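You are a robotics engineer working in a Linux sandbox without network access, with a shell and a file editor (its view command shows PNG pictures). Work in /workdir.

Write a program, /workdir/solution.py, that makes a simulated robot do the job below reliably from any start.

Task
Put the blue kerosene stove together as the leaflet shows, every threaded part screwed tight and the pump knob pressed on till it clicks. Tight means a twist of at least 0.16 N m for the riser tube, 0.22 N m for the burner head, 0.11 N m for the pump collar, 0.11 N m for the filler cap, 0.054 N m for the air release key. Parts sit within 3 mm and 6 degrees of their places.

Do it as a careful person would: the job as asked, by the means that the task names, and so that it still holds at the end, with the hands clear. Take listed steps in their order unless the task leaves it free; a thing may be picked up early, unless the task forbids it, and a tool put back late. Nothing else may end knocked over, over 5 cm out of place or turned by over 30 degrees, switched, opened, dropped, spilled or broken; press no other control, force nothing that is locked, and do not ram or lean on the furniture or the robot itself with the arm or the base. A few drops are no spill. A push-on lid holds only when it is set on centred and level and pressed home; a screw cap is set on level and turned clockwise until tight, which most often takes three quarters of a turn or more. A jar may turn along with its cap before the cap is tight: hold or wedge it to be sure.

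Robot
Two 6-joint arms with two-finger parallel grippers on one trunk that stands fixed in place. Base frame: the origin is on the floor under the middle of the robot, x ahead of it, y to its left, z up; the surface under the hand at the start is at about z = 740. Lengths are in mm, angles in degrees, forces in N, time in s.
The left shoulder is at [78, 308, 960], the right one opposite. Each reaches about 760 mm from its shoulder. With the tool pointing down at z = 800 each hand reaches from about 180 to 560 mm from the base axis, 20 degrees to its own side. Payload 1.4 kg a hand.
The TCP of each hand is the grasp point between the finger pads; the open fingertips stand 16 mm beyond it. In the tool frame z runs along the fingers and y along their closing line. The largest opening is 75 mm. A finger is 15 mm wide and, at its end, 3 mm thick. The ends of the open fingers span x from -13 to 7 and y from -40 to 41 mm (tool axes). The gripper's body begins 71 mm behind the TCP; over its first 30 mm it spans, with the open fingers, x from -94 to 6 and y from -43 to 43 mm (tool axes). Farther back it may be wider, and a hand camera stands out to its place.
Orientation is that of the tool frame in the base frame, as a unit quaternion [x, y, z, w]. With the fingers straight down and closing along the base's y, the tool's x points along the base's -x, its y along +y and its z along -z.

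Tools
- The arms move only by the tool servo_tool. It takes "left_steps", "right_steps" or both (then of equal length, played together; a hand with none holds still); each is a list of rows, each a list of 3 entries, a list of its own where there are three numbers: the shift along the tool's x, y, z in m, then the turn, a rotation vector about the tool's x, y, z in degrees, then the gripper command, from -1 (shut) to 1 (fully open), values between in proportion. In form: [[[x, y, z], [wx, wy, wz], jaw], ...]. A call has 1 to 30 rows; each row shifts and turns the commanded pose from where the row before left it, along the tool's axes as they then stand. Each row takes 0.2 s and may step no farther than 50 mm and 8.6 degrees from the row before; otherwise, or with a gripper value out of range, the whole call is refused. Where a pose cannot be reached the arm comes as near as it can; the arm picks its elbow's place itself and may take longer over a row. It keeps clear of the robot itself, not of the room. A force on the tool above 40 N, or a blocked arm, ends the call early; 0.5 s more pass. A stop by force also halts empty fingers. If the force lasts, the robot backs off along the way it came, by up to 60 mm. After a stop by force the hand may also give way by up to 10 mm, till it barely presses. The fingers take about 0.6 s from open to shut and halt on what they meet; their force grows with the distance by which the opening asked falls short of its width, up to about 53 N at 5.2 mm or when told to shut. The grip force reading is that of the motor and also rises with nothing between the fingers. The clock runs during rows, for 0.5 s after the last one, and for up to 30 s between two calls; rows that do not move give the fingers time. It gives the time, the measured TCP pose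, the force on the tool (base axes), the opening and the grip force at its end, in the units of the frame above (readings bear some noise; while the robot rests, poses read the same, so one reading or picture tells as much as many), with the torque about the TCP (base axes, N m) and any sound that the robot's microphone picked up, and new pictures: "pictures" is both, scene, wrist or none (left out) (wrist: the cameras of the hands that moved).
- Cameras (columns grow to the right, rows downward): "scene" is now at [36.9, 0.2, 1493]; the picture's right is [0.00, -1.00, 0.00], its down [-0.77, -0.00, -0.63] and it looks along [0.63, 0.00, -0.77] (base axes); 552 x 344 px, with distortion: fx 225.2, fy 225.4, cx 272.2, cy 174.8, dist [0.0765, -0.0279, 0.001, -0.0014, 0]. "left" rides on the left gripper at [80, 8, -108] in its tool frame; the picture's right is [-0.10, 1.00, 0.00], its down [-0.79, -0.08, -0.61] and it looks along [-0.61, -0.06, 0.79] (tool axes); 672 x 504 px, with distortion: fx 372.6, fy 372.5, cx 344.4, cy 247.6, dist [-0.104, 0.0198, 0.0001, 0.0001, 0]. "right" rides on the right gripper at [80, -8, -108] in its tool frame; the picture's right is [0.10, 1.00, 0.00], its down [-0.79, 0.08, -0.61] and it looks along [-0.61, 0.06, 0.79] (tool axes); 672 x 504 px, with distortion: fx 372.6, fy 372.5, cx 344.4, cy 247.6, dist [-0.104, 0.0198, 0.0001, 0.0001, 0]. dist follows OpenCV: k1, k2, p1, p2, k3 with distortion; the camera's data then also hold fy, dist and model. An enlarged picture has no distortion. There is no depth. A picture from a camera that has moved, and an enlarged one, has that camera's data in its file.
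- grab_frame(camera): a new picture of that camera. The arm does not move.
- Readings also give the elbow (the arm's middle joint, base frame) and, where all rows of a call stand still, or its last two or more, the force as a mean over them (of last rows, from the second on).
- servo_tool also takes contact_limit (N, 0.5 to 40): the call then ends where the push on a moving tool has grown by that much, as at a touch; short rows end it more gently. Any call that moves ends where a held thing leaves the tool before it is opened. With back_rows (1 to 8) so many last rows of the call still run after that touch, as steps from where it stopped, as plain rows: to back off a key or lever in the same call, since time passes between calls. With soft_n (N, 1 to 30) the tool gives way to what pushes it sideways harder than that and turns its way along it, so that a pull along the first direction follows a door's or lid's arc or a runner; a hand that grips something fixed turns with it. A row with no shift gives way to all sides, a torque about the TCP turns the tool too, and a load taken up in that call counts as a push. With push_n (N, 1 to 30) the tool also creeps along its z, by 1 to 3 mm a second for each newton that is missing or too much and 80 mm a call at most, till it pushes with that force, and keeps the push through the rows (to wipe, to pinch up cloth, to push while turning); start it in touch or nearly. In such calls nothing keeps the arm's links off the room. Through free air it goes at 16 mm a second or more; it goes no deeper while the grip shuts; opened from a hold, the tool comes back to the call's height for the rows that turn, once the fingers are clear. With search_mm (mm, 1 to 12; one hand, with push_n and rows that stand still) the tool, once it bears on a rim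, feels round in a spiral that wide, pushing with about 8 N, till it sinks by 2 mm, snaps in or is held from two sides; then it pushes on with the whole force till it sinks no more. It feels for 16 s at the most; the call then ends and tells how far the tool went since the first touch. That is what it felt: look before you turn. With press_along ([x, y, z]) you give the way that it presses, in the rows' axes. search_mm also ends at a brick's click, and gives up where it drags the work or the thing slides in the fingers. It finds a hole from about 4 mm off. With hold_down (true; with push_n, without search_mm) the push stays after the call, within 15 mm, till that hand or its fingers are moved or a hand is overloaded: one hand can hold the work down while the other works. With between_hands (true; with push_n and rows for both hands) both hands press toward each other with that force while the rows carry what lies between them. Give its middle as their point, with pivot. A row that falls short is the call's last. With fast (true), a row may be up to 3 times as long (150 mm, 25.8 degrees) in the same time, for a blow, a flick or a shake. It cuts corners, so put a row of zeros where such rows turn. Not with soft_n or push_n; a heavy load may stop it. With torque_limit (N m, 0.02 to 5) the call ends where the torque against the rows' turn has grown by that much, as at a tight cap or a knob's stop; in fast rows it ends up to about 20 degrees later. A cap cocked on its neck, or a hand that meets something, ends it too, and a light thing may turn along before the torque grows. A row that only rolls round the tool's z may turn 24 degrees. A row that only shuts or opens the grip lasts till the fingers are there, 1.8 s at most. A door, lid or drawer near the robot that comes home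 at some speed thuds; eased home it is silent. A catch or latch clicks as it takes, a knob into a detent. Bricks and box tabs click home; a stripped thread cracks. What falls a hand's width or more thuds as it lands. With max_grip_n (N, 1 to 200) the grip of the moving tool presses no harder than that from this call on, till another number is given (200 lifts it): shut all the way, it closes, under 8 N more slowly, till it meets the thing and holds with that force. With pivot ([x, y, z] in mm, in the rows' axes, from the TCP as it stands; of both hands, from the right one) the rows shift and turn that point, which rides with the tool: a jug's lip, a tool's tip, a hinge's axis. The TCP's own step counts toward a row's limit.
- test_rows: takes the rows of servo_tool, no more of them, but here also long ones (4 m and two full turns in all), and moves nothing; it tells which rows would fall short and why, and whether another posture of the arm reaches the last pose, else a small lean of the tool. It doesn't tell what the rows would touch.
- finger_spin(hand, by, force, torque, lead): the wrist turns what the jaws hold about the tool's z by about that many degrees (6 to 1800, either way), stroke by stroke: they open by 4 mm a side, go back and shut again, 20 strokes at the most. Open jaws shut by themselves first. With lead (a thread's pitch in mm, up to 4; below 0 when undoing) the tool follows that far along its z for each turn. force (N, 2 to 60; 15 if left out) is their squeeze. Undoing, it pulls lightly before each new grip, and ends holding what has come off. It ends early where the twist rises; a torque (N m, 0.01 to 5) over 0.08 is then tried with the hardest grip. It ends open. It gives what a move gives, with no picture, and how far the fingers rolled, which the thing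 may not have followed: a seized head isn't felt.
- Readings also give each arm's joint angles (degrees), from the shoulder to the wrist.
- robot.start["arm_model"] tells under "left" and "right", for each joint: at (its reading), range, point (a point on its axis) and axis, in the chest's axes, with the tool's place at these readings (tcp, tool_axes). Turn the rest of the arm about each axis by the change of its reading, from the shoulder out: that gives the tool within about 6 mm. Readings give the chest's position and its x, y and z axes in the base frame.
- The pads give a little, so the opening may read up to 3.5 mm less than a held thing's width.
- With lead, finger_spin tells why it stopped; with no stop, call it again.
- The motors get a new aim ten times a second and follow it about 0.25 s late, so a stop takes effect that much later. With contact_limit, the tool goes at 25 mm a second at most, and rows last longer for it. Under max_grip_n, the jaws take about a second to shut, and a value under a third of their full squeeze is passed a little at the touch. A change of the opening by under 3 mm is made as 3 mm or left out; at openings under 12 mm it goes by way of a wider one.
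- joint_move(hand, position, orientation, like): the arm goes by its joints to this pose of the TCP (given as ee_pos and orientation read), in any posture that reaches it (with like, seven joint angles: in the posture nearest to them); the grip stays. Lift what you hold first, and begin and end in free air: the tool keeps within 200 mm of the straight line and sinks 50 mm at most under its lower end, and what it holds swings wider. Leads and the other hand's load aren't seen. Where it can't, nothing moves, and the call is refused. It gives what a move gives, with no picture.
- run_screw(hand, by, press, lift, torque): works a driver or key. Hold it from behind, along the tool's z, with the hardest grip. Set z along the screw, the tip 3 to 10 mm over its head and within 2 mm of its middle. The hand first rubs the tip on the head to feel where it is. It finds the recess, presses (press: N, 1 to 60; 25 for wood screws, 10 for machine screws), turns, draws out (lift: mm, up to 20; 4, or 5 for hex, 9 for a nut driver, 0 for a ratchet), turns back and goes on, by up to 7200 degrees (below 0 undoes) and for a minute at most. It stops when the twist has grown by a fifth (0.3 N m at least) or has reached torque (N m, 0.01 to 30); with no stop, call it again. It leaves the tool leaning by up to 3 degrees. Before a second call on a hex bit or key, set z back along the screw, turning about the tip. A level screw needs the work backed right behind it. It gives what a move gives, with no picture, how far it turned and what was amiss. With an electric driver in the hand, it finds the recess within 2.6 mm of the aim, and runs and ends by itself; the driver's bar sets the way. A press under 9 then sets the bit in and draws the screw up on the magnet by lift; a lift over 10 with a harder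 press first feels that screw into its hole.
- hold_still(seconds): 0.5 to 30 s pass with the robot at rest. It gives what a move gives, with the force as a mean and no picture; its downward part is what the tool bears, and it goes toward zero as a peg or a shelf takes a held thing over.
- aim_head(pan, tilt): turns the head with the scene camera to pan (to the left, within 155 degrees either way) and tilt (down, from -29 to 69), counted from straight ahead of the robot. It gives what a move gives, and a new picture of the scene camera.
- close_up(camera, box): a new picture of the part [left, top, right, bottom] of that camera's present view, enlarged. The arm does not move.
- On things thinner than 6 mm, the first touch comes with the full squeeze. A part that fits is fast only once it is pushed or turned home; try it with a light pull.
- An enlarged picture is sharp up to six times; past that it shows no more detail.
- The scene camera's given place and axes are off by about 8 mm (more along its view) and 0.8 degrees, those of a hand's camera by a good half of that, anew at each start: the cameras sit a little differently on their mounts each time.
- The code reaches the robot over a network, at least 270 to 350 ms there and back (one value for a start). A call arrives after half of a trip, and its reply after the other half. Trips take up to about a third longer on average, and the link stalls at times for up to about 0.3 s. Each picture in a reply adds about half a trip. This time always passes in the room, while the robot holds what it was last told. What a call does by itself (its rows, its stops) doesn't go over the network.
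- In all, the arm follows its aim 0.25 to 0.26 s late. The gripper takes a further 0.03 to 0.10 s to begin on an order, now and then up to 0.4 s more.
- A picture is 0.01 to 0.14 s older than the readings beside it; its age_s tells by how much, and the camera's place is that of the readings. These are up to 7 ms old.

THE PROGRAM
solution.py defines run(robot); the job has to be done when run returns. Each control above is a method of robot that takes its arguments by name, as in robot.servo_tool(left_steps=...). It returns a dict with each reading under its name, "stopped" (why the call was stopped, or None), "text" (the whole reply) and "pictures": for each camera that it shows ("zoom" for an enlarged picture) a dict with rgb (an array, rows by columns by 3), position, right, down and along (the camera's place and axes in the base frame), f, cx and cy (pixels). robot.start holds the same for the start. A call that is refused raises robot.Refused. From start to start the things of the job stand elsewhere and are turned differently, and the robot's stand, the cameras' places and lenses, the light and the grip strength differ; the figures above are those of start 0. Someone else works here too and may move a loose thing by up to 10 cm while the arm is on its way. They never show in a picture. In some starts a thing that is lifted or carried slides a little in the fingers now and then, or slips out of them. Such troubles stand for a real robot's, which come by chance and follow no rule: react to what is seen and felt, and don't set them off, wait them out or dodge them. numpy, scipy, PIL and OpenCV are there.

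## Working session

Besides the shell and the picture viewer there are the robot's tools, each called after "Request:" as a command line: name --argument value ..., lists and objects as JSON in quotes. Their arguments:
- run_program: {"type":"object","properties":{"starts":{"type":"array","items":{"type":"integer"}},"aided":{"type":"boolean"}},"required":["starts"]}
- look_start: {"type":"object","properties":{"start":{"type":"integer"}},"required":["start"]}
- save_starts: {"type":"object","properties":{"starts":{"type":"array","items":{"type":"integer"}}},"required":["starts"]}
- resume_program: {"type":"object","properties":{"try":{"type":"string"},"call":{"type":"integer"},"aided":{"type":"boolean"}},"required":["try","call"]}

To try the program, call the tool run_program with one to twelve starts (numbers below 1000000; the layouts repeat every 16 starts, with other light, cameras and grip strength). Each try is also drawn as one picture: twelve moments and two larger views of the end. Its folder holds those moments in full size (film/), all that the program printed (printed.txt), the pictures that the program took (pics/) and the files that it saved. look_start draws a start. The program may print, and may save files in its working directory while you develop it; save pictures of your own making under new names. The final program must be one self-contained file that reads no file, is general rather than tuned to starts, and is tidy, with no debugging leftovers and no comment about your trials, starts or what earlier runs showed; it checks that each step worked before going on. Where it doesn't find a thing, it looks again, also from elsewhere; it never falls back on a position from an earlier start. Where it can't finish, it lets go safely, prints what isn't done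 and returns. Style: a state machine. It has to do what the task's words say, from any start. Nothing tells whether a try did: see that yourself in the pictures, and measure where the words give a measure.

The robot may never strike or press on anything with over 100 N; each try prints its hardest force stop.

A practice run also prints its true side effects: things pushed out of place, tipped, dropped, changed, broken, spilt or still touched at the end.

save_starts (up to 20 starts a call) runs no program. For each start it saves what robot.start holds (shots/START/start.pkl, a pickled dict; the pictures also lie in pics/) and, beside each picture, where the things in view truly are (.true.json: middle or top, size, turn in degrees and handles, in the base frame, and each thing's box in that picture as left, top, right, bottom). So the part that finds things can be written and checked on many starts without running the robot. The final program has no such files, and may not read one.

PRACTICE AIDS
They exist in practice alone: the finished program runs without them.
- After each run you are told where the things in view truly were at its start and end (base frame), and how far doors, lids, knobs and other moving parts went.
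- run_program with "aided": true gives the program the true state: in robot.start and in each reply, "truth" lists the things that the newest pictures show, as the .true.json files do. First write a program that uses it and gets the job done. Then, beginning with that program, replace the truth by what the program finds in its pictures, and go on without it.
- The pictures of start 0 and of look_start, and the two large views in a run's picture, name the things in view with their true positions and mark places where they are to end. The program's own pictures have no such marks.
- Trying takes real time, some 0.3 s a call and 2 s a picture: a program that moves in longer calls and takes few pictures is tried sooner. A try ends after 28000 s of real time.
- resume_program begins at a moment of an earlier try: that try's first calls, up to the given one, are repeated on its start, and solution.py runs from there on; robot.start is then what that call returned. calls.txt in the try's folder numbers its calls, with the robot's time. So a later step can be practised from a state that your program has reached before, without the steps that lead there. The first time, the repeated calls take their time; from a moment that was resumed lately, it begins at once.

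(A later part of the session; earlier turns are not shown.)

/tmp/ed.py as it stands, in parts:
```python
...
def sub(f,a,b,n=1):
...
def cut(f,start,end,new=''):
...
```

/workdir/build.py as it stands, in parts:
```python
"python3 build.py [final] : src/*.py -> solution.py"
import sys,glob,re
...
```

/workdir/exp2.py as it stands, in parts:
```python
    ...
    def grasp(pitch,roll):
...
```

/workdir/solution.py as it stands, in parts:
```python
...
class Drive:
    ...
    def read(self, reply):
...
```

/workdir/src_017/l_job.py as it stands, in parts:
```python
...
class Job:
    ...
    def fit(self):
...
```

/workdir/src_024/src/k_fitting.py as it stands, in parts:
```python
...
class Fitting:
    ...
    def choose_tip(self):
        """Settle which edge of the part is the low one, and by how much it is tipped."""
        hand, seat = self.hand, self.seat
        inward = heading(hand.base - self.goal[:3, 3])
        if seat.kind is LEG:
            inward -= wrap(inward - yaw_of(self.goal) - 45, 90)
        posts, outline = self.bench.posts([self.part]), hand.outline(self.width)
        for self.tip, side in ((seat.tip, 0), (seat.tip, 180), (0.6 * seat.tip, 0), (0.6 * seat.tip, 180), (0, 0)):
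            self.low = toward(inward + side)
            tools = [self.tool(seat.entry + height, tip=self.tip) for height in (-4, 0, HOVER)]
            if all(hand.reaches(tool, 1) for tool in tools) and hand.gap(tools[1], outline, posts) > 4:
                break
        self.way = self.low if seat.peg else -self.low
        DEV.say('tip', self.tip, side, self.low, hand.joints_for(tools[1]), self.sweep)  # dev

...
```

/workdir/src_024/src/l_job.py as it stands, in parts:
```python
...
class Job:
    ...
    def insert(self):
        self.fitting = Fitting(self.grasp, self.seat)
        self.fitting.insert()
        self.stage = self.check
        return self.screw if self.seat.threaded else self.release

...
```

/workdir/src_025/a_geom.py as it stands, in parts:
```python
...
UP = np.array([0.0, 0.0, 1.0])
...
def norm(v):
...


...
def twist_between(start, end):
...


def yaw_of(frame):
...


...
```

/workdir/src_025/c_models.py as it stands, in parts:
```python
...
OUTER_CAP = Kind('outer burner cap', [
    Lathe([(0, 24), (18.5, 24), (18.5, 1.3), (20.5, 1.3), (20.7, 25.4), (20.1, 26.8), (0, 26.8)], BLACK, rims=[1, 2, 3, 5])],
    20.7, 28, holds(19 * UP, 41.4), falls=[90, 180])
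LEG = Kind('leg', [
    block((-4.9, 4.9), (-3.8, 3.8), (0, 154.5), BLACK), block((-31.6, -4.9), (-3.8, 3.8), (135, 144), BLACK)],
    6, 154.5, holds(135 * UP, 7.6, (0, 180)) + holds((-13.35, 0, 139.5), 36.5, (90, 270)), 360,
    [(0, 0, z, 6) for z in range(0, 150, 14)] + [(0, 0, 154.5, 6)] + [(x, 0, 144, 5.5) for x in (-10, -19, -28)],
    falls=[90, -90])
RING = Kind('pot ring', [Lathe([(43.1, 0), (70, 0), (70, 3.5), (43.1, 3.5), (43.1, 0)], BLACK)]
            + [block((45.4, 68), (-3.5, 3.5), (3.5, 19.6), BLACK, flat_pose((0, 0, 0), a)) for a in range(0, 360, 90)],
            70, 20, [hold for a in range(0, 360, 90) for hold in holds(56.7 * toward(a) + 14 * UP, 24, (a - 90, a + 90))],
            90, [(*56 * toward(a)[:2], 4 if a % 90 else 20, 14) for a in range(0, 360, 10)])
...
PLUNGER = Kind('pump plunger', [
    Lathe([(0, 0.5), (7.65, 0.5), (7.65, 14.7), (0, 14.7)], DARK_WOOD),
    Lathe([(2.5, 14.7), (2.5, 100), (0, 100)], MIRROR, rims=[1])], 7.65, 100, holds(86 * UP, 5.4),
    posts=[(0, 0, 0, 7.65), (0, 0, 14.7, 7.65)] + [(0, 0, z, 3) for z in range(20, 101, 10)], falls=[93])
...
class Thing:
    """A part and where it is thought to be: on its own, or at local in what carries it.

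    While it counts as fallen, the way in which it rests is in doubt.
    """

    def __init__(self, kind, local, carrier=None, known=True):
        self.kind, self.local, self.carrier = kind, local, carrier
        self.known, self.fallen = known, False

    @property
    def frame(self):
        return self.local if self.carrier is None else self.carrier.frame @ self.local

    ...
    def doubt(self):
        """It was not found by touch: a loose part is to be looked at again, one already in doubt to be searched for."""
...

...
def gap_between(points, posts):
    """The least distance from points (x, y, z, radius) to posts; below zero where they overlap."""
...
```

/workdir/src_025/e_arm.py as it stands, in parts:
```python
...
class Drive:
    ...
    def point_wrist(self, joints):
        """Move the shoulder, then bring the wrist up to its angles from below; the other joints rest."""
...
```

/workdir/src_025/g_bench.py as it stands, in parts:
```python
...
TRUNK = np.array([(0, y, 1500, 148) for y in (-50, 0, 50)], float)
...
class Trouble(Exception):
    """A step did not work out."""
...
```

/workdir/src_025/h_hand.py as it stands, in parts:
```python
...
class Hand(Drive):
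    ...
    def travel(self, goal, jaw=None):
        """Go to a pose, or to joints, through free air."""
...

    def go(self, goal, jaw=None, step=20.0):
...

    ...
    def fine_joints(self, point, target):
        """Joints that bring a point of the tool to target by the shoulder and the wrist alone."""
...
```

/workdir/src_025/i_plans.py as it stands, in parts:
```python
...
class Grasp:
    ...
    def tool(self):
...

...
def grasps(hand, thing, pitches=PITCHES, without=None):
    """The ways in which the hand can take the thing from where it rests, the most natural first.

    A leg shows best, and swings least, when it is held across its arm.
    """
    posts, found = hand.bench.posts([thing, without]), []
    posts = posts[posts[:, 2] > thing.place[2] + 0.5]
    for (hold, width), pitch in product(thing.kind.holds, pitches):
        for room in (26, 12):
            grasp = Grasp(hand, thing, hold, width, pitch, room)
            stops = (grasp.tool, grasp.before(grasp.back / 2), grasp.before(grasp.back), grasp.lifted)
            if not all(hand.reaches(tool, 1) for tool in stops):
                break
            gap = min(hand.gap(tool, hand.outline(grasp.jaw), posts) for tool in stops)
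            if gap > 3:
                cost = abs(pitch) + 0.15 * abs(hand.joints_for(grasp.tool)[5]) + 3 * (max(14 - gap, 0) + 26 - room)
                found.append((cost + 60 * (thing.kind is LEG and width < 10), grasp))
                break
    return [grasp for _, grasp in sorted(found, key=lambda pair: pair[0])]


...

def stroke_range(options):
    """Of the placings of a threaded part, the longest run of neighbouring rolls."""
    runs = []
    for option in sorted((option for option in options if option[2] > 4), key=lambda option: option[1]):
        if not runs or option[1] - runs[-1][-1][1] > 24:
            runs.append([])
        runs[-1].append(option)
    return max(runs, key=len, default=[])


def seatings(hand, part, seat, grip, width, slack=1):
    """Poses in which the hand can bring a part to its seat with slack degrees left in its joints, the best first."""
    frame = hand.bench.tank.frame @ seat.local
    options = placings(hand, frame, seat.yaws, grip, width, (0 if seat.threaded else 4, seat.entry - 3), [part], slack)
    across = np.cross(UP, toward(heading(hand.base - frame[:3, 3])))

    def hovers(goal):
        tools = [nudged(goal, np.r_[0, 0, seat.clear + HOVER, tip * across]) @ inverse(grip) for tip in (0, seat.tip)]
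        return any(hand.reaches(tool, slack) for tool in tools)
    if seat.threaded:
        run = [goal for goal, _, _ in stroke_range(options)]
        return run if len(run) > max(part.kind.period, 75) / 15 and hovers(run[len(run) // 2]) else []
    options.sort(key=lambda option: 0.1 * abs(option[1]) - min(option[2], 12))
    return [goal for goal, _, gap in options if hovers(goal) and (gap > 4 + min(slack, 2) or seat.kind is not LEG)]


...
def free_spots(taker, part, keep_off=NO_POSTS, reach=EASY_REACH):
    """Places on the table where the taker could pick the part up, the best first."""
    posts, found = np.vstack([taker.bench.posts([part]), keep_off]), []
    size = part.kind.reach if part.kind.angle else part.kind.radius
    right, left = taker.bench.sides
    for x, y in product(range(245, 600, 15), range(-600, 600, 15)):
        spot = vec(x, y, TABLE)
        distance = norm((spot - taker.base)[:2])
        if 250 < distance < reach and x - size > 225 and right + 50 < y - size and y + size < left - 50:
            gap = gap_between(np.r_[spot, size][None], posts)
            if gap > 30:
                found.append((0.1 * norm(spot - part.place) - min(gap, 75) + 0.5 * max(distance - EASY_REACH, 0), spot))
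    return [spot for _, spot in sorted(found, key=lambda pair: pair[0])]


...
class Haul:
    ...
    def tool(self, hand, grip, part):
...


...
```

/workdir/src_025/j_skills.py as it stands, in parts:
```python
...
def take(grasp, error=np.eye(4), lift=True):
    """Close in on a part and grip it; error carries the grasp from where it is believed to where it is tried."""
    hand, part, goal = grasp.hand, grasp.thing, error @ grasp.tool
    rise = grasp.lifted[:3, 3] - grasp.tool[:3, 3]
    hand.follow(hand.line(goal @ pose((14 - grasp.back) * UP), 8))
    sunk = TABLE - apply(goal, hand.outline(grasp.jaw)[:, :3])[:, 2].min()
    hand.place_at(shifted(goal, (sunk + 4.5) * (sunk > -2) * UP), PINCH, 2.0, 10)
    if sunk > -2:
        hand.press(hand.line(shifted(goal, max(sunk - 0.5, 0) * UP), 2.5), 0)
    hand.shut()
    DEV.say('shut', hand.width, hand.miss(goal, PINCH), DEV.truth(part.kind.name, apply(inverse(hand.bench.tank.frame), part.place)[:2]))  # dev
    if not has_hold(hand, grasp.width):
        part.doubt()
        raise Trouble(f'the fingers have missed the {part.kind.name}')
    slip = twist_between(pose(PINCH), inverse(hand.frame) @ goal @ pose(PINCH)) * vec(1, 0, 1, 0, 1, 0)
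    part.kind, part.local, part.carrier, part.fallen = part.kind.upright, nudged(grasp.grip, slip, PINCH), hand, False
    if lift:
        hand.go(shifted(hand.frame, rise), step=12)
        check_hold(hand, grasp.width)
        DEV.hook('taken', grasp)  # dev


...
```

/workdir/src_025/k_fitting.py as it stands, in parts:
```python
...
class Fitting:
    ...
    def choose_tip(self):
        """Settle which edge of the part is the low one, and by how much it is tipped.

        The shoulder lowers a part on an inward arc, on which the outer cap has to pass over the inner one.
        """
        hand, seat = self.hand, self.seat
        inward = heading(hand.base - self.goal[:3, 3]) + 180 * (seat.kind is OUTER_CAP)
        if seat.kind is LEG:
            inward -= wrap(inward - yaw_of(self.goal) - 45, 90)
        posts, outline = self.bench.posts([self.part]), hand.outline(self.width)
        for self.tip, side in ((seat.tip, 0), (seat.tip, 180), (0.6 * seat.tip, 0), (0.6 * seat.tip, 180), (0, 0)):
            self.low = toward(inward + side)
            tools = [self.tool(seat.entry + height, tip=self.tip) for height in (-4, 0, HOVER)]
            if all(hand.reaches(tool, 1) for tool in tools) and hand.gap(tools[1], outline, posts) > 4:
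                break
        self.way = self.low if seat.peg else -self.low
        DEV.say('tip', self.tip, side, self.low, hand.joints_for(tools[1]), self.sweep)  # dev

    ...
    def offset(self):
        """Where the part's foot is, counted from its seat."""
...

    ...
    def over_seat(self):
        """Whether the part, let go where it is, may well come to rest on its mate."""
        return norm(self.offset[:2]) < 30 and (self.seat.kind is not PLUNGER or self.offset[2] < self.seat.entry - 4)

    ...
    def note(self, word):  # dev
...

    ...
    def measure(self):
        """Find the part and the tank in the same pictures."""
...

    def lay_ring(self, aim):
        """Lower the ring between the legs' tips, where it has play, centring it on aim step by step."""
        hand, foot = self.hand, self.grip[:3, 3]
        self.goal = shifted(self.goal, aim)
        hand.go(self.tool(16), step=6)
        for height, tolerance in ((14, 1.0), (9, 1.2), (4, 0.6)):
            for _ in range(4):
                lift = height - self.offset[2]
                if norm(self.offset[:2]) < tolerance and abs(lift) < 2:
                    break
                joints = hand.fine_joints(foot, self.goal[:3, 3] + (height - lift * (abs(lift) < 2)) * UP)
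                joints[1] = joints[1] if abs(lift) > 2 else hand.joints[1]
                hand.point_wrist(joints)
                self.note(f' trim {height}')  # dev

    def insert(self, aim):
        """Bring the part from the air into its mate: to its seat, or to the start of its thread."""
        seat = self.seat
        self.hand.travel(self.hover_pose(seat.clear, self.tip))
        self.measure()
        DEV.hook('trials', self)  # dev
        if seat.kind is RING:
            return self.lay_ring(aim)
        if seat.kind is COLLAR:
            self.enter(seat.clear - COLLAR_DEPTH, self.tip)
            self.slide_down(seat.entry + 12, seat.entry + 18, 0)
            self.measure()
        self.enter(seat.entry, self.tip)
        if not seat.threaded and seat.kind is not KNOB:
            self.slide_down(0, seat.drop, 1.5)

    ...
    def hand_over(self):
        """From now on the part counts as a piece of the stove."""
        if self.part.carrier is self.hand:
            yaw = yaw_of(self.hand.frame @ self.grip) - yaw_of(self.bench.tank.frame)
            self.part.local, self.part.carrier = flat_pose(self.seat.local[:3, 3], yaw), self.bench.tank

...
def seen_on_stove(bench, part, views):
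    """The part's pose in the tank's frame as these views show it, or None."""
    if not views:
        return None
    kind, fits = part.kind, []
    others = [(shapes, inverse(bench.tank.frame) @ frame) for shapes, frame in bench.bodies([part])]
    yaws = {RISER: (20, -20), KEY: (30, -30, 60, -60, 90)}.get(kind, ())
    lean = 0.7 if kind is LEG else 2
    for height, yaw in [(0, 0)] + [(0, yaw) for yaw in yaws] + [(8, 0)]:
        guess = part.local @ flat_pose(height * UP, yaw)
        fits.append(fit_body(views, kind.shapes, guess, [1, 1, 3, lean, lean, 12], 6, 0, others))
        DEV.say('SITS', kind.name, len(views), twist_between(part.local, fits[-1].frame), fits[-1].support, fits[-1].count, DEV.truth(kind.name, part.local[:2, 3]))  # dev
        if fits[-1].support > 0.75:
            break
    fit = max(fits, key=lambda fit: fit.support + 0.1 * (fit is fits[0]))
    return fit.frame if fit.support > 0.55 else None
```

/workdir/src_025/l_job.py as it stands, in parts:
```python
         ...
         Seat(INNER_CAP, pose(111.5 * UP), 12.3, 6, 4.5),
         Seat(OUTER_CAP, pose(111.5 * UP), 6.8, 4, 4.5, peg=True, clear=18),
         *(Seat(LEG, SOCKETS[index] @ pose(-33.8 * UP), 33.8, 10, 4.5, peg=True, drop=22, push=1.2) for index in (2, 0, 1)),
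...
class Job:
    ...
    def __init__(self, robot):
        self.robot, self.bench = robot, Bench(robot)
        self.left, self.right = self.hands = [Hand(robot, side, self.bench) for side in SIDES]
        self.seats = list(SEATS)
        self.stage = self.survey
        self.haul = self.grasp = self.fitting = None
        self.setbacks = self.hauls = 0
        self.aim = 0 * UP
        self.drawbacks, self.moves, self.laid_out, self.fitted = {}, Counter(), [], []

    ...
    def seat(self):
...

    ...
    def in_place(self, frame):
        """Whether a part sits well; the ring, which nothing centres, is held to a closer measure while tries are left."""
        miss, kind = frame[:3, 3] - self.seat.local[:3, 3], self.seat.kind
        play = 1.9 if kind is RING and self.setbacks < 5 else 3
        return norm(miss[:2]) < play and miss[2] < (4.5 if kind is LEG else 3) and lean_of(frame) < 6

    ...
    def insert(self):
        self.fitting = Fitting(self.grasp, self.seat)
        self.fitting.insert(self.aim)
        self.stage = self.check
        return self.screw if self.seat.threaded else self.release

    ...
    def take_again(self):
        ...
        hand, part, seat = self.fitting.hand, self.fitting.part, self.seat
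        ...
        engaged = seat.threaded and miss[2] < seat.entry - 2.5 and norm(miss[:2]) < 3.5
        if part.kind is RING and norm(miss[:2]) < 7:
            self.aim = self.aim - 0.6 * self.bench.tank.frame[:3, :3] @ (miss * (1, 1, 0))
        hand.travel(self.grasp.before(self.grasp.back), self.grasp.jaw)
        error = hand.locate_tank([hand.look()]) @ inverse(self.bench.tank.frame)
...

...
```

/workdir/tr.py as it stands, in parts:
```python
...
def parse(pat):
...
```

```bash
cd /workdir; cat src/c_search.py; sed -n '/^class Fit/,$p' src/b_vision.py | head -120; cat ed.py; cat xp3.py
```

```text
from c_models import *


# ---------------------------------------------------------------------------
# Searching a picture for loose parts
# ---------------------------------------------------------------------------

FLOORS = TABLE + vec(0, 9.4, 104)
GOOD_MATCH = 0.6


class Match(Thing):
    """A place where a picture may show a kind of part."""

    def __init__(self, kind, frame, quality):
        super().__init__(kind, frame)
        self.quality = quality


def ranked(matches):
    return sorted(matches, key=lambda match: -match.quality)


def pixel_grid(middle, count, step):
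    line = np.arange(-count, count + 1) * step
    return np.stack(np.meshgrid(line + middle[0], line + middle[1]), -1)


class Search:
    """Looks for the shapes of parts among the colours of a view, leaving out what the bodies in hidden cover.

    A part that has fallen may also lie on the tank.
    """

    def __init__(self, view, hidden, on_tank=False):
        self.view, self.hidden, self.grounds = view, hidden, (WOOD, BLUE) if on_tank else (WOOD,)
        pixels = np.stack(np.meshgrid(np.arange(2, view.width, 4), np.arange(2, view.height, 4)), -1)
        material = cast(hidden, view.eye, view.rays(pixels), TABLE)[1].reshape(pixels.shape[:2])
        clear = cv2.erode(np.isin(material, self.grounds).astype(np.float32), np.ones((3, 3)))
        self.clear = cv2.resize(clear, (view.width, view.height))
        self.clear[[0, -1]] = self.clear[:, [0, -1]] = 0

    def spots(self, kind):
        """Places on the ground where a patch of the kind's colour shows, and how wide each patch is."""
        view = self.view
        mask = (view.likeness[kind.material] * self.clear > 0.5).astype(np.uint8)
        _, _, boxes, middles = cv2.connectedComponentsWithStats(cv2.morphologyEx(mask, cv2.MORPH_CLOSE, np.ones((3, 3))))
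        for box, pixel in zip(boxes[1:], middles[1:]):
            floor = TABLE
            if BLUE in self.grounds and box[4] > 20:
                ray = view.rays(pixel)
                behind = view.eye[2] + cast(self.hidden, view.eye, ray, TABLE)[0][0] * ray[0, 2]
                floor = FLOORS[np.argmin(abs(FLOORS - behind))]
            point = view.on_level(pixel, floor + kind.middle[2])[0]
            scale = norm(point - view.eye) / view.focal[0]
            if box[4] * scale ** 2 > 0.3 * kind.radius ** 2 and max(box[2:4]) * scale < 6 * kind.reach + 120:
                yield point - UP * kind.middle[2], max(box[2:4]) * scale

    def shows(self, thing):
        """Whether the thing would be in plain sight where it is thought to be."""
        middle, radius = thing.middle, thing.kind.radius
        points = middle + [0.7 * radius * toward(angle) for angle in range(0, 360, 45)]
        steep = unit(self.view.eye - middle)[2] > 0.55 and (middle - self.view.eye) @ self.view.frame[:3, 2] > 40
        return steep and sample(self.clear, self.view.project(points)).mean() > 0.8

    def match(self, kind, frame, span):
        """The best match of the kind within span of frame."""
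        view, middle = self.view, apply(frame, kind.middle)
        centre, scale = view.project(middle), view.focal[0] / ((middle - view.eye) @ view.frame[:3, 2])
        step = kind.reach * scale / 22
        inner, outer = pixel_grid(centre, 28, step), pixel_grid(centre, 29 + int(span * scale / step), step)
        drawn = cast([(kind.shapes, frame)], view.eye, view.rays(inner), TABLE - 0.5)[1].reshape(inner.shape[:2])
        body = (drawn > WOOD).astype(np.float32)
        margin = 3 if step > 0.8 else 5
        ring = cv2.dilate(body, np.ones((margin + 4,) * 2)) - cv2.dilate(body, np.ones((margin,) * 2))
        clear = sample(self.clear, outer)

        def total(mask, material=None):
            image = clear if material is None else sample(view.likeness[material], outer) * clear
            return cv2.matchTemplate(image, mask.astype(np.float32), cv2.TM_CCORR)
        shown = {material: total(drawn == material) for material in set(np.unique(drawn)) & set(view.likeness) - {WOOD}}
        weights = {material: (np.maximum(area, 0) + 1) ** -0.5 for material, area in shown.items()}
        filled = sum(total(drawn == material, material) * weights[material] for material in shown)
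        filled = filled / (sum(shown[material] * weights[material] for material in shown) + 0.1)
        around, ground = total(ring) + 1, sum(total(ring, material) for material in self.grounds)
        spilt = (0.6 * total(ring, kind.material) + 0.4 * (around - ground)) / around
        share = total(body) / (body.sum() + 1)
        quality = (filled - spilt) * (0.85 + 0.15 * share) * (share > 0.45)
        best = np.array(np.unravel_index(quality.argmax(), quality.shape))
        found = view.on_level(centre + (best[::-1] - (len(quality) - 1) / 2) * step, middle[2])[0]
        return Match(kind, shifted(frame, found - middle), quality.max())

    def closest(self, kind, place, span, yaw=None):
        """The best match about a place, near that yaw or at any."""
        step = 5 if kind.reach > 5 * kind.radius else 15
        yaws = np.arange(0, max(kind.period, 1), step) if yaw is None else [yaw]
        best = ranked(self.match(kind, flat_pose(place, yaw) @ pose(-kind.middle * (1, 1, 0)), span) for yaw in yaws)[0]
        for spread in (0.4 * step, 0.2 * step) if kind.period else (0,):
            trials = [best.frame @ flat_pose((0, 0, 0), yaw) for yaw in {-spread, 0, spread}]
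            best = ranked(self.match(kind, trial, 0.2 * kind.reach) for trial in trials)[0]
        return best

    def candidates(self, kinds, near=None, within=150.0):
        """Matches of these kinds, the best first."""
        return ranked(self.closest(kind, place, max(width / 2 - kind.radius, 0) + 0.5 * kind.reach)
                      for kind in kinds for place, width in self.spots(kind)
                      if (near is None or norm((place - near)[:2]) < within + width / 2) and 150 < place[0] < 950)


def align(view, thing, others):
    """Turn a thing with a wing, lugs or a bright rod to where its edges show best."""
    kind = thing.kind
    fitted = fit_body([view], kind.shapes, thing.frame, [5, 5, 2, 1, 1, 5], 6, TABLE, others).frame

    def clarity(frame):
        edges = Edges(view, kind.shapes, frame, view.gripper + others, TABLE, 3, 3)
        return edges.targets(np.zeros(len(edges.pixels)), 2.0)[1].mean() if len(edges.pixels) else 0
    pivot = apply(fitted, kind.shapes[0].middle)
    best = max((nudged(fitted, np.r_[0, 0, 0, yaw * UP], pivot) for yaw in wrap(np.arange(0, kind.period, 3), kind.period)),
               key=clarity)
    DEV.say('align', kind.name, wrap(yaw_of(best) - yaw_of(thing.frame)))  # dev
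    thing.set(standing([*best[:2, 3], yaw_of(best)], thing.place[2]))


def distinct(matches):
    """The best few matches, each at a place of its own."""
    kept = []
    for match in ranked(matches):
        if all(norm(match.middle - other.middle) > 18 for other in kept):
            kept.append(match)
    return kept[:3]


def share_out(offers, eye, taken=()):
    """From offers (part, matches), the best choice of at most one match per part, no two on the same patch."""
    if not offers:
        return 0.0, {}
    (part, matches), rest = offers[0], offers[1:]
    best = share_out(rest, eye, taken)
    for match in matches:
        middle, radius = match.middle, match.kind.radius
        if match.quality > GOOD_MATCH and all(norm(np.cross(middle - other, unit(middle - eye))) > 0.6 * (radius + size)
                                              for other, size in taken):
            worth, chosen = share_out(rest, eye, (*taken, (middle, radius)))
            if worth + match.quality - 0.3 > best[0]:
                best = worth + match.quality - 0.3, {**chosen, part: match}
    return best
class Fit:
    """Result of fitting a body: its frame, and how well each freedom is known.

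    Support is the share of its outline that the pictures show, clarity the mean trust in all its edges;
    evidence grows with each edge that shows and falls with each that does not.
    """

    def __init__(self, frame, information, trust, outline):
        self.frame, self.information = frame, information
        self.support = (trust[outline] > 0.25).sum() / max(outline.sum(), 1)
        self.clarity, self.evidence = trust.sum() / max(len(trust), 1), (trust - 0.4).sum()
        self.count, self.trust, self.outline = outline.sum(), trust, outline  # dev


def fit_body(views, shapes, frame, doubt, reach, table, others=(), centre=None):
    """Move a body till its edges lie on those in the views.

    doubt holds the spread of the six freedoms about the first guess, reach is how far off it may be (mm).
    """
    first = frame
    centre = frame[:3, 3] if centre is None else centre
    prior = np.diag(1 / np.maximum(np.array(doubt, float), 1e-3) ** 2) if np.ndim(doubt) == 1 else np.linalg.inv(doubt)
    scales = [view.focal[0] / norm(centre - view.eye) for view in views]
    steps = [nudged(np.eye(4), 0.01 * axis, centre) for axis in np.eye(6)]
    while True:
        last = reach * max(scales) < 5
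        blurs = [max(reach * scale * 0.6, 2.0) for scale in scales]
        sets = [Edges(view, shapes, frame, [*view.gripper, *others], table, min(2.2 * blur + 1, 70), 5 if last else 7)
                for view, blur in zip(views, blurs)]
        for narrowing in (1.0, 0.85, 0.7, 0.6, 0.6):
            information, pull, trusts = np.zeros((6, 6)), np.zeros(6), [np.zeros(0)]
            for edges, blur in zip(sets, blurs):
                if not len(edges.pixels):
                    continue
                shift = edges.shift(frame)
                target, trust = edges.targets(shift, blur * narrowing)
                slopes = np.array([edges.shift(step @ frame) - shift for step in steps]).T / 0.01
                weight = trust * np.where(edges.outline, 1.0, 0.4) / (blur * narrowing) ** 2
                information += slopes.T @ (slopes * weight[:, None])
                pull += slopes.T @ (weight * (target - shift))
                trusts.append(trust)
            gone = twist_between(pose(centre), frame @ inverse(first) @ pose(centre))
            frame = nudged(frame, np.linalg.solve(information + prior, pull - prior @ gone), centre)
        if last:
            return Fit(frame, information, np.concatenate(trusts), np.concatenate([edges.outline for edges in sets]))
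        reach *= 0.4
import re,sys
def sub(f,a,b,n=1):
    p='/workdir/src/'+f; s=open(p).read()
    assert s.count(a)>=1,(f,a[:60])
    assert n==0 or s.count(a)==n,(f,a[:60],s.count(a))
    open(p,'w').write(s.replace(a,b))
def cut(f,start,end,new=''):
    "replace from start up to (not including) end"
    p='/workdir/src/'+f; s=open(p).read(); i=s.index(start); j=s.index(end,i+1) if end else len(s)
    open(p,'w').write(s[:i]+new+s[j:])
import traceback, devlog, os
GROUPS=[SEATS[:5],SEATS[5:9],SEATS[9:11],SEATS[11:]]
def verdict(f,v):
    t=DEV.truth(f.name,f.seat.local[:2,3])
    ok=t!='-' and norm(t[1]-f.seat.local[:2,3])<2.5 and t[2]<f.seat.local[2,3]+f.seat.entry-1.2
    DEV.say(' VERDICT',f.name,bool(v),'truly',bool(ok))
def run(robot):
    devlog.Log.limit=2200 if 'mock' not in os.getcwd() else 4000; robot=DEV.begin(robot); job=Job(robot)
    DEV.hooks.update(verdict=verdict)
    for _ in range(4):
        try:
            try: job.run()
            except Exception: DEV.say(traceback.format_exc())
            job.finish()
        except devlog.Cut: DEV.say('CUT'); break
        except Exception: DEV.say(traceback.format_exc())
        if not job.seats or job.stage not in (job.fetch,job.check): break
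        bad=next(g for g in GROUPS if job.seat in g); DEV.say('SKIP',job.seat.kind.name)
        job.seats=[s for s in job.seats if s not in bad]; job.setbacks=0; job.stage=job.fetch
```

```bash
cd /workdir; cat > /tmp/e1.py <<'E'
import sys; sys.path.insert(0,'/workdir')
from ed import *
# ring
cut('k_fitting.py','    def lay_ring(self, aim):','        seat = self.seat\n        self.hand.travel(self.hover_pose',
'''    def centre(self, height, tolerance):
        """Hold the part over its seat at a height, by small moves of the shoulder and the wrist."""
        hand = self.hand
        for _ in range(4):
            level = abs(height - self.offset[2]) < 2
            if level and norm(self.offset[:2]) < tolerance:
                break
            joints = hand.fine_joints(self.grip[:3, 3], self.goal[:3, 3] + (self.offset[2] if level else height) * UP)
            joints[1] = hand.joints[1] if level else joints[1]
            hand.point_wrist(joints)
            self.note(f' trim {height}')  # dev

    def lay_ring(self):
        """Lower the ring between the legs' tips. Nothing centres it there, so it is measured again on the way."""
        self.hand.go(self.tool(16), step=6)
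        self.centre(14, 2.0)
        self.measure()
        self.centre(9, 1.2)
        self.centre(4, 0.6)

    def insert(self):
        """Bring the part from the air into its mate: to its seat, or to the start of its thread."""
''')
sub('k_fitting.py','return self.lay_ring(aim)','return self.lay_ring()')
sub('l_job.py','self.fitting.insert(self.aim)','self.fitting.insert()')
sub('l_job.py','        self.aim = 0 * UP\n','')
sub('l_job.py','''        if part.kind is RING and norm(miss[:2]) < 7:
            self.aim = self.aim - 0.6 * self.bench.tank.frame[:3, :3] @ (miss * (1, 1, 0))
''','')
sub('l_job.py','play = 1.9 if','play = 2.2 if')
sub('l_job.py','''            return None
        miss = part.local''','''            raise Trouble(f'the {part.kind.name} does not sit well')
        miss = part.local''')
sub('c_models.py','14 * UP, 24, (a - 90','14 * UP, 24.8, (a - 90')
sub('k_fitting.py','''        return norm(self.offset[:2]) < 30 and (self.seat.kind is not PLUNGER or self.offset[2] < self.seat.entry - 4)''',
'''        offset = self.part.place - self.goal[:3, 3]
        return norm(offset[:2]) < 30 and (self.seat.kind is not PLUNGER or offset[2] < self.seat.entry - 4)''')
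sub('k_fitting.py','yaw = yaw_of(self.hand.frame @ self.grip) - yaw_of(self.bench.tank.frame)','yaw = yaw_of(self.part.frame) - yaw_of(self.bench.tank.frame)')
sub('k_fitting.py','KEY: (30, -30, 60, -60, 90)}','KEY: (30, -30, 60, -60, 90), RING: (15, -15, 30, -30, 45)}')
sub('k_fitting.py','    lean = 0.7 if kind is LEG else 2\n','    lean, enough = 0.7 if kind is LEG else 2, 0.88 if kind is RING else 0.75\n')
sub('k_fitting.py','if fits[-1].support > 0.75:\n            break\n    fit = max(fits, key=lambda fit: fit.support + 0.1 * (fit is fits[0]))','if fits[-1].support > enough:\n            break\n    fit = max(fits, key=lambda fit: fit.support + 0.4 * (1 - enough) * (fit is fits[0]))')
# outer cap
sub('k_fitting.py','''        """Settle which edge of the part is the low one, and by how much it is tipped.

        The shoulder lowers a part on an inward arc, on which the outer cap has to pass over the inner one.
        """''','''        """Settle which edge of the part is the low one, and by how much it is tipped."""''')
sub('k_fitting.py',' + 180 * (seat.kind is OUTER_CAP)','')
sub('l_job.py','6.8, 4, 4.5, peg','6.8, 6, 4.5, peg')
# clearance of threaded parts once held
sub('i_plans.py','''def stroke_range(options):
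    """Of the placings of a threaded part, the longest run of neighbouring rolls."""
    runs = []
    for option in sorted((option for option in options if option[2] > 4), key''','''def stroke_range(options, room):
    """Of the placings of a threaded part that leave this much room, the longest run of neighbouring rolls."""
    runs = []
    for option in sorted((option for option in options if option[2] > room), key''')
sub('i_plans.py','stroke_range(options)]','stroke_range(options, 3 + min(slack, 1))]')
# misses
sub('c_models.py','        self.known, self.fallen = known, False\n','        self.known, self.fallen, self.misses = known, False, []\n')
sub('c_models.py','    While it counts as fallen, the way in which it rests is in doubt.\n','    While it counts as fallen, the way in which it rests is in doubt. Misses are tool poses that failed to take it.\n')
sub('j_skills.py','        part.doubt()\n','        part.misses.append(goal)\n        part.doubt()\n')
sub('i_plans.py','''                found.append((cost + 60 * (thing.kind is LEG and width < 10), grasp))''','''                cost += 20 * sum(norm(twist_between(miss, grasp.tool)) < 35 for miss in thing.misses)
                found.append((cost + 60 * (thing.kind is LEG and width < 10), grasp))''')
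sub('i_plans.py','''        if 250 < distance < reach and x - size > 225 and right + 50 < y - size and y + size < left - 50:''','''        on_table = x - size > 225 and right + 50 < y - size and y + size < left - 50
        if on_table and 250 < distance < reach and gap_between(np.r_[spot, 0][None], TRUNK) > 150:''')
E
python3 /tmp/e1.py && python3 build.py xp3.py && (OMP_NUM_THREADS=1 timeout 500 python3 mock.py 5 | tail -5); cat mock.py | head -80
```

```text
2907 lines
The stove is put together.
5 sim 1136 pics 111 cpu 94 MB 872
"kinematic stand-in for the robot with drawn pictures, to catch slips of the pen before a real run"
import sys,os,pickle,json,glob,runpy,time; sys.path[:0]=['/workdir','/workdir/src']
from l_job import *
class Refused(Exception): pass
COL=np.array([(40,45,55),(110,84,60),(45,75,125),(125,98,42),(130,128,120),(150,150,150),(40,38,36),(170,50,42),(50,50,48),(12,12,12),(70,50,40)],np.float32)
SLIPS=eval(os.environ.get('SLIPS','[]'))
class Mock:
    Refused=Refused
    def __init__(s,n):
        s.start=pickle.load(open(f'/workdir/shots/{n%16}/start.pkl','rb')); s.t=0; s.pics=0; tr={}
        for f in glob.glob(f'/workdir/shots/{n%16}/pics/*.true.json'): tr.update({t['name']:t for t in json.load(open(f))['things']})
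        t=tr['stove tank']; s.tank=Thing(TANK,standing([*(vec(*t['centre'])-68.3*toward(t['yaw']))[:2],t['yaw']]))
        t=tr['stove leg rack']; rk=flat_pose(vec(*t['centre'][:2],740)-12.4*toward(t['yaw']+90),t['yaw'])
        s.things=[s.tank,Thing(RACK,rk),Thing(PLUNGER,rk@RACK_PLUNGER)]+[Thing(LEG,rk@l) for l in RACK_LEGS]
        for k in LOOSE_KINDS:
            t=tr.get(k.name,dict(centre=(450,-420),yaw=0)); s.things.append(Thing(k,flat_pose((*t['centre'][:2],740),t['yaw'])))
        s.r={k:v for k,v in s.start.items() if k!='pictures'}; s.T={h:read_pose(s.start,h) for h in SIDES}
        s.mount={h:inverse(s.T[h])@View(s.start['pictures'][h]).told for h in SIDES}; s.held={h:None for h in SIDES}; s.head=(0,50.7); s.spin=0; s.dropped=None; s.was={h:75 for h in SIDES}
    def step(s,h,jaw):
        T=s.T[h]; w=37.5*(jaw+1)
        if s.held[h] and s.held[h][0] is not s.tank:
            t=s.held[h][0]; key=next((k for k in SLIPS if k[0] in t.kind.name),None)
            if key and t.place[2]>t.z0+key[1]:
                SLIPS.remove(key); s.held[h]=None; print('MOCK slip',key,file=sys.stderr)
                if key[2]=='rack': t.set(t.f0)
                else:
                    way=next(k for k in t.kind.ways if k.angle==key[2]); t.set(standing([*(t.middle[:2]+key[3]),key[4]]),way)
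                s.dropped=h
        if s.held[h] and w>s.held[h][2]:
            t=s.held[h][0]; s.held[h]=None; on=False
            for seat in SEATS:
                F=s.tank.frame@seat.local
                if seat.kind is t.kind and norm(F[:3,3]-t.place)<14: t.set(flat_pose(F[:3,3],yaw_of(t.frame))); on=True
            if t is s.tank: t.set(standing([*t.place[:2],yaw_of(t.frame)]))
            elif not on: t.lay(t.frame)
        if w>1: s.dropped=None
        if not s.held[h] and w<1 and s.dropped!=h:
            P=apply(T,(0,0,8)); c=[(norm(apply(t.frame,f[:3,3])-P)+(0 if abs((t.frame@f)[:3,1]@T[:3,1])>.95 else 50),t,wd) for t in s.things for f,wd in t.kind.holds]
            c+=[(norm(apply(s.tank.frame,p)-P),s.tank,w_) for p,w_ in ((SOCKETS[1][:3,3]-12*UP,17.5),(BARREL-7*UP,23))]
            d,t,wd=min(c,key=lambda x:x[0])
            if d<(30 if t is s.tank else 9) and s.was[h]>1:
                if t is not s.tank: t.f0=t.frame; t.set(t.frame@t.kind.rest,t.kind.upright); t.z0=t.place[2]
                s.held[h]=(t,inverse(T)@t.frame,wd)
            else:
                tip=apply(T,(0,0,15))
                for t in s.things[2:]:
                    if tip[2]<t.place[2]+t.kind.height and norm((tip-t.place)[:2])<t.kind.radius+3: t.set(shifted(t.frame,unit((t.place-tip)*(1,1,0))*(t.kind.radius+3-norm((tip-t.place)[:2]))))
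        s.was[h]=w
        if s.held[h]:
            t,g,w=s.held[h]
            if s.grip<5: s.held[h]=(t,inverse(T)@t.frame,w)
            elif t is not s.tank or h=='left': t.set(T@g)
            w-=1.5
        s.r[h+'_grip_width']=w
    def servo_tool(s,fast=False,**k):
        n=0; s.r.pop('heard',None); s.grip=k.get('max_grip_n',getattr(s,'grip',200)); s.cam=getattr(s,'cam',False)
        for h,sg in SIDES.items():
            if len(k.get(h+'_steps',[]))>30: raise Refused('long')
            for sh,w,j in k.get(h+'_steps',[]):
                m=3 if fast else 1
                if norm(sh)>.05*m or norm(w)>8.6*m or abs(j)>1: raise Refused(str((sh,w,j)))
                s.C=getattr(s,'C',dict(s.T)); s.C[h]=s.C[h]@pose(np.array(sh)*1000,turn(w)); n=len(k[h+'_steps'])
                B=vec(59.9,300*sg-.1,960.1); q=joints_for(B,s.T[h],True); o=joints_for(B,s.C[h],True)-vec(0,0,-.5,.3,0,0)
                if s.held[h] and s.held[h][0] is s.tank: q=o
                else: q=np.clip(q,o-USUAL_FRICTION,o+USUAL_FRICTION)
                t=s.held[h] and s.held[h][0]
                if t and t is not s.tank and j==-1:
                    seat=min((x for x in SEATS if x.kind is t.kind),key=lambda x:norm((s.tank.frame@x.local)[:3,3]-t.place)); F=s.tank.frame@seat.local
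                    if norm((F[:3,3]-t.place)[:2])<15:
                        foot=apply(tool_at(B,q),s.held[h][1][:3,3]); floor=F[2,3]+(seat.turns/360 if seat.threaded else 0)
                        if t.kind is KNOB and foot[2]<floor-20: s.r['heard']='click'
                        if foot[2]<floor: q=joints_for(B,shifted(tool_at(B,q),(floor-foot[2])*UP),True)
                        d=(F[:3,3]-foot)*(1,1,0)
                        if foot[2]<F[2,3]+(37 if t.kind is COLLAR else seat.entry)-1 and norm(d)>2.5: q=joints_for(B,shifted(tool_at(B,q),d-2.5*unit(d)),True)
                        t.spin=getattr(t,'spin',0)+max(q[5]-joints_for(B,s.T[h],True)[5],0)
                        if t.spin>(700 if t.kind is RISER else seat.turns) and seat.threaded: q[5]=min(q[5],max(joints_for(B,s.T[h],True)[5],o[5]-(3.5 if s.grip<100 else 6))); s.cam=t.kind is KEY
                s.T[h]=tool_at(B,q); s.step(h,j)
                if s.cam and j==-1: s.r[h+'_grip_width']=9
                if j>-1: s.cam=False
            q=joints_for(vec(59.9,300*sg-.1,960.1),s.T[h],True)*[-sg,1,1,1,sg,-sg]+[0,0,0,0,90,0]
```

```bash
cd /workdir; python3 build.py final; python3 -m pyflakes solution.py 2>&1 | head; cat > unused.py <<'E'
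import ast,re,collections
s=open('solution.py').read(); t=ast.parse(s)
words=collections.Counter(re.findall(r'[A-Za-z_]\w*',re.sub(r'""".*?"""','',s,flags=re.S)))
for n in ast.walk(t):
    names=[]
    if isinstance(n,(ast.FunctionDef,ast.ClassDef)): names=[n.name]
    elif isinstance(n,ast.Name) and isinstance(n.ctx,ast.Store): names=[n.id]
    elif isinstance(n,ast.Attribute) and isinstance(n.ctx,ast.Store): names=[n.attr]
    elif isinstance(n,ast.alias): names=[n.asname or n.name]
    for x in names:
        if words[x]<2 and not x.startswith('_'): print('unused',x,getattr(n,'lineno',''))
for f in ast.walk(t):
    if isinstance(f,ast.FunctionDef):
        st={n.id for n in ast.walk(f) if isinstance(n,ast.Name) and isinstance(n.ctx,ast.Store)}|{a.arg for a in f.args.args}
        ld={n.id for n in ast.walk(f) if isinstance(n,ast.Name) and isinstance(n.ctx,ast.Load)}
        for x in st-ld-{'_','self'}: print('local unused',f.name,x)
at=collections.Counter((n.attr,type(n.ctx).__name__) for n in ast.walk(t) if isinstance(n,ast.Attribute))
for (a,c) in at:
    if c=='Store' and (a,'Load') not in at: print('attr never read',a)
print('long',[(i+1,len(l)) for i,l in enumerate(s.split('\n')) if len(l)>130].__len__(), max(map(len,s.split('\n'))), sum(len(l)>120 for l in s.split('\n')))
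E
python3 unused.py; grep -n "DEV\|devtap\|/workdir" solution.py; sed -n 1,125p solution.py
```

```text
2831 lines
python3.13: No module named pyflakes
local unused edges eye
long 1 132 35
import math
from collections import Counter
from functools import cached_property, lru_cache
from itertools import islice, product

import cv2
import numpy as np
from scipy.linalg import block_diag
from scipy.spatial.transform import Rotation


# ---------------------------------------------------------------------------
# Rigid-body helpers (millimetres; degrees unless a name says otherwise)
# ---------------------------------------------------------------------------

UP = np.array([0.0, 0.0, 1.0])
TOOL_DOWN = np.diag([-1.0, 1.0, -1.0])


def vec(*values):
    return np.array(values, float)


def norm(v):
    return float(np.linalg.norm(v))


def unit(v):
    return v / (np.linalg.norm(v, axis=-1, keepdims=True) + 1e-12)


def wrap(angle, period=360.0):
    return (angle + period / 2) % period - period / 2


def heading(v):
    return math.degrees(math.atan2(v[1], v[0]))


def toward(angle):
    return vec(math.cos(math.radians(angle)), math.sin(math.radians(angle)), 0)


def turn(rotation_vector):
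    return cv2.Rodrigues(np.radians(np.asarray(rotation_vector, float)))[0]


def turn_of(matrix):
    return np.degrees(Rotation.from_matrix(matrix).as_rotvec())


def pose(position=(0, 0, 0), rotation=None):
    matrix = np.eye(4)
    matrix[:3, 3] = position
    if rotation is not None:
        matrix[:3, :3] = rotation
    return matrix


def flat_pose(position, yaw=0.0):
    return pose(position, turn([0, 0, yaw]))


def inverse(frame):
    return pose(-frame[:3, :3].T @ frame[:3, 3], frame[:3, :3].T)


def apply(frame, points):
    return np.asarray(points, float) @ frame[:3, :3].T + frame[:3, 3]


def shifted(frame, offset):
    return pose(frame[:3, 3] + offset, frame[:3, :3])


def nudged(frame, twist, centre=None):
    """The frame moved by twist (shift, rotation vector), turning about centre."""
    centre = frame[:3, 3] if centre is None else centre
    rotation = turn(twist[3:])
    return pose(centre + twist[:3] + rotation @ (frame[:3, 3] - centre), rotation @ frame[:3, :3])


def twist_between(start, end):
    return np.r_[end[:3, 3] - start[:3, 3], turn_of(end[:3, :3] @ start[:3, :3].T)]


def yaw_of(frame):
    return heading(frame[:3, 0])


def lean_of(frame):
    return math.degrees(math.acos(np.clip(frame[2, 2], -1, 1)))


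def tool_axes(yaw, pitch=0.0, roll=0.0):
    """Fingers down, looking along yaw, then tipped forward by pitch and rolled."""
    return turn([0, 0, yaw]) @ turn([0, -pitch, 0]) @ TOOL_DOWN @ turn([0, 0, roll])


# ---------------------------------------------------------------------------
# Pictures, solid models, and fitting the edges of a model to a picture
# ---------------------------------------------------------------------------

NOTHING, WOOD, BLUE, BRASS, STEEL, MIRROR, BLACK, RED, GREY, HOLE, DARK_WOOD = range(11)
# By material, how its tone (log red/green, log green/blue, log brightness) differs from the table's.
TONES = np.array([(np.nan, np.nan, np.nan), (0, 0, 0), (-0.8, -0.75, -0.1), (0, 0.5, 0), (-0.22, -0.25, 0.3),
                  (np.nan, np.nan, np.nan), (-0.18, -0.22, -0.9), (0.9, -0.15, -0.1), (-0.22, -0.26, -0.6),
                  (np.nan, np.nan, -1.8), (0.07, -0.09, -0.5)])
TONE_WEIGHTS = vec(1, 1, 0.05)


def tones_of(colours):
    red, green, blue = np.moveaxis(np.log(colours + 4), -1, 0)
    return np.stack([red - green, green - blue, (red + green + blue) / 3], -1)


def ramp(values, low, high):
    return np.clip((values - low) / (high - low), 0, 1)


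def sample(image, pixels):
    grid = np.asarray(pixels, np.float32).reshape(len(pixels), -1, 2)
    found = cv2.remap(image, grid, None, cv2.INTER_LINEAR, borderMode=cv2.BORDER_REPLICATE)
    return found.reshape(np.shape(pixels)[:-1] + image.shape[2:])
```

```bash
cd /workdir; cat devlog.py | head -50; rm -rf src_026; cp -r src src_026; df -h /workdir | tail -1
```

```text
import pickle, os, cv2, time
import re
KNOWN=re.compile(r'(text|time_s|(left|right)(_ee_pos|_orientation|_wrist_|_grip_|_joint angles|_elbow|_mean force| joints allow)|chest |head pan|truth|arm_model|pictures|real|taken|hardest press|stops so far|[0-9.]+ times;)')
class Cut(BaseException): pass
class Log:
    say=None; limit=1200
    """wraps robot; appends (name,args,reply without rgb) to log.pkl; own copies of the pictures in p/"""
    def __init__(s,robot):
        s._r=robot; s.start=robot.start; s.Refused=robot.Refused; s._f=open('log.pkl','ab'); s._n=0; s.calls=0; s.last=dict(robot.start)
        os.makedirs('p',exist_ok=True); s._rec('start',{},robot.start)
    def _rec(s,name,k,r):
        d={a:b for a,b in r.items() if a!='pictures'}; d['pictures']={}
        for c,p in (r.get('pictures') or {}).items():
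            s._n+=1; p['n']=s._n
            p['file']=os.path.abspath(f'p/{s._n:03d}_{k.get("camera",c)[0]}{"z" if c=="zoom" else ""}.png')
            cv2.imwrite(p['file'],p['rgb'][:,:,::-1],[cv2.IMWRITE_PNG_COMPRESSION,1])
            d['pictures'][c]={a:b for a,b in p.items() if a!='rgb'}
        d['call']=s.calls
        pickle.dump((name,k,d),s._f); s._f.flush()
    def note(s,tag,**k):
        pickle.dump(('note:'+tag,k,{'call':s.calls}),s._f); s._f.flush()
    def __getattr__(s,name):
        f=getattr(s._r,name)
        def g(**k):
            s.calls+=1
            if s.last.get('time_s',0)>s.limit or s.calls>1500: raise Cut()
            t=time.time(); r=f(**k); r['real']=time.time()-t; s._rec(name,k,r); s.last.update({a:b for a,b in r.items() if a in('time_s','truth')})
            odd={a:b for a,b in r.items() if not KNOWN.match(a) and b is not None}
            if odd and s.say: s.say('REPLY',name,odd)
            return r
        return g
def rundir(run):
    import glob
    return glob.glob(f'/workdir/runs/{int(run):03d}_*')[0]
def load(run):
    import glob, json
    d=rundir(run); out=[]
    with open(d+'/log.pkl','rb') as f:
        while True:
            try: e=pickle.load(f)
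            except EOFError: break
            for c,p in e[2].get('pictures',{}).items():
                if 'file' not in p:
                    for j in glob.glob(f'{d}/pics/*_{c}.json'):
                        m=json.load(open(j))
                        if m['position']==list(p['position']) and m['cx']==p['cx'] and m['cy']==p['cy']: p['file']=j[:-4]+'png'
            out.append(e)
    return out
def rgb(p):
    if 'rgb' not in p: p['rgb']=cv2.imread(p['file'])[:,:,::-1].copy()
/dev/vda        252G  7.5G   74G  10% /
```

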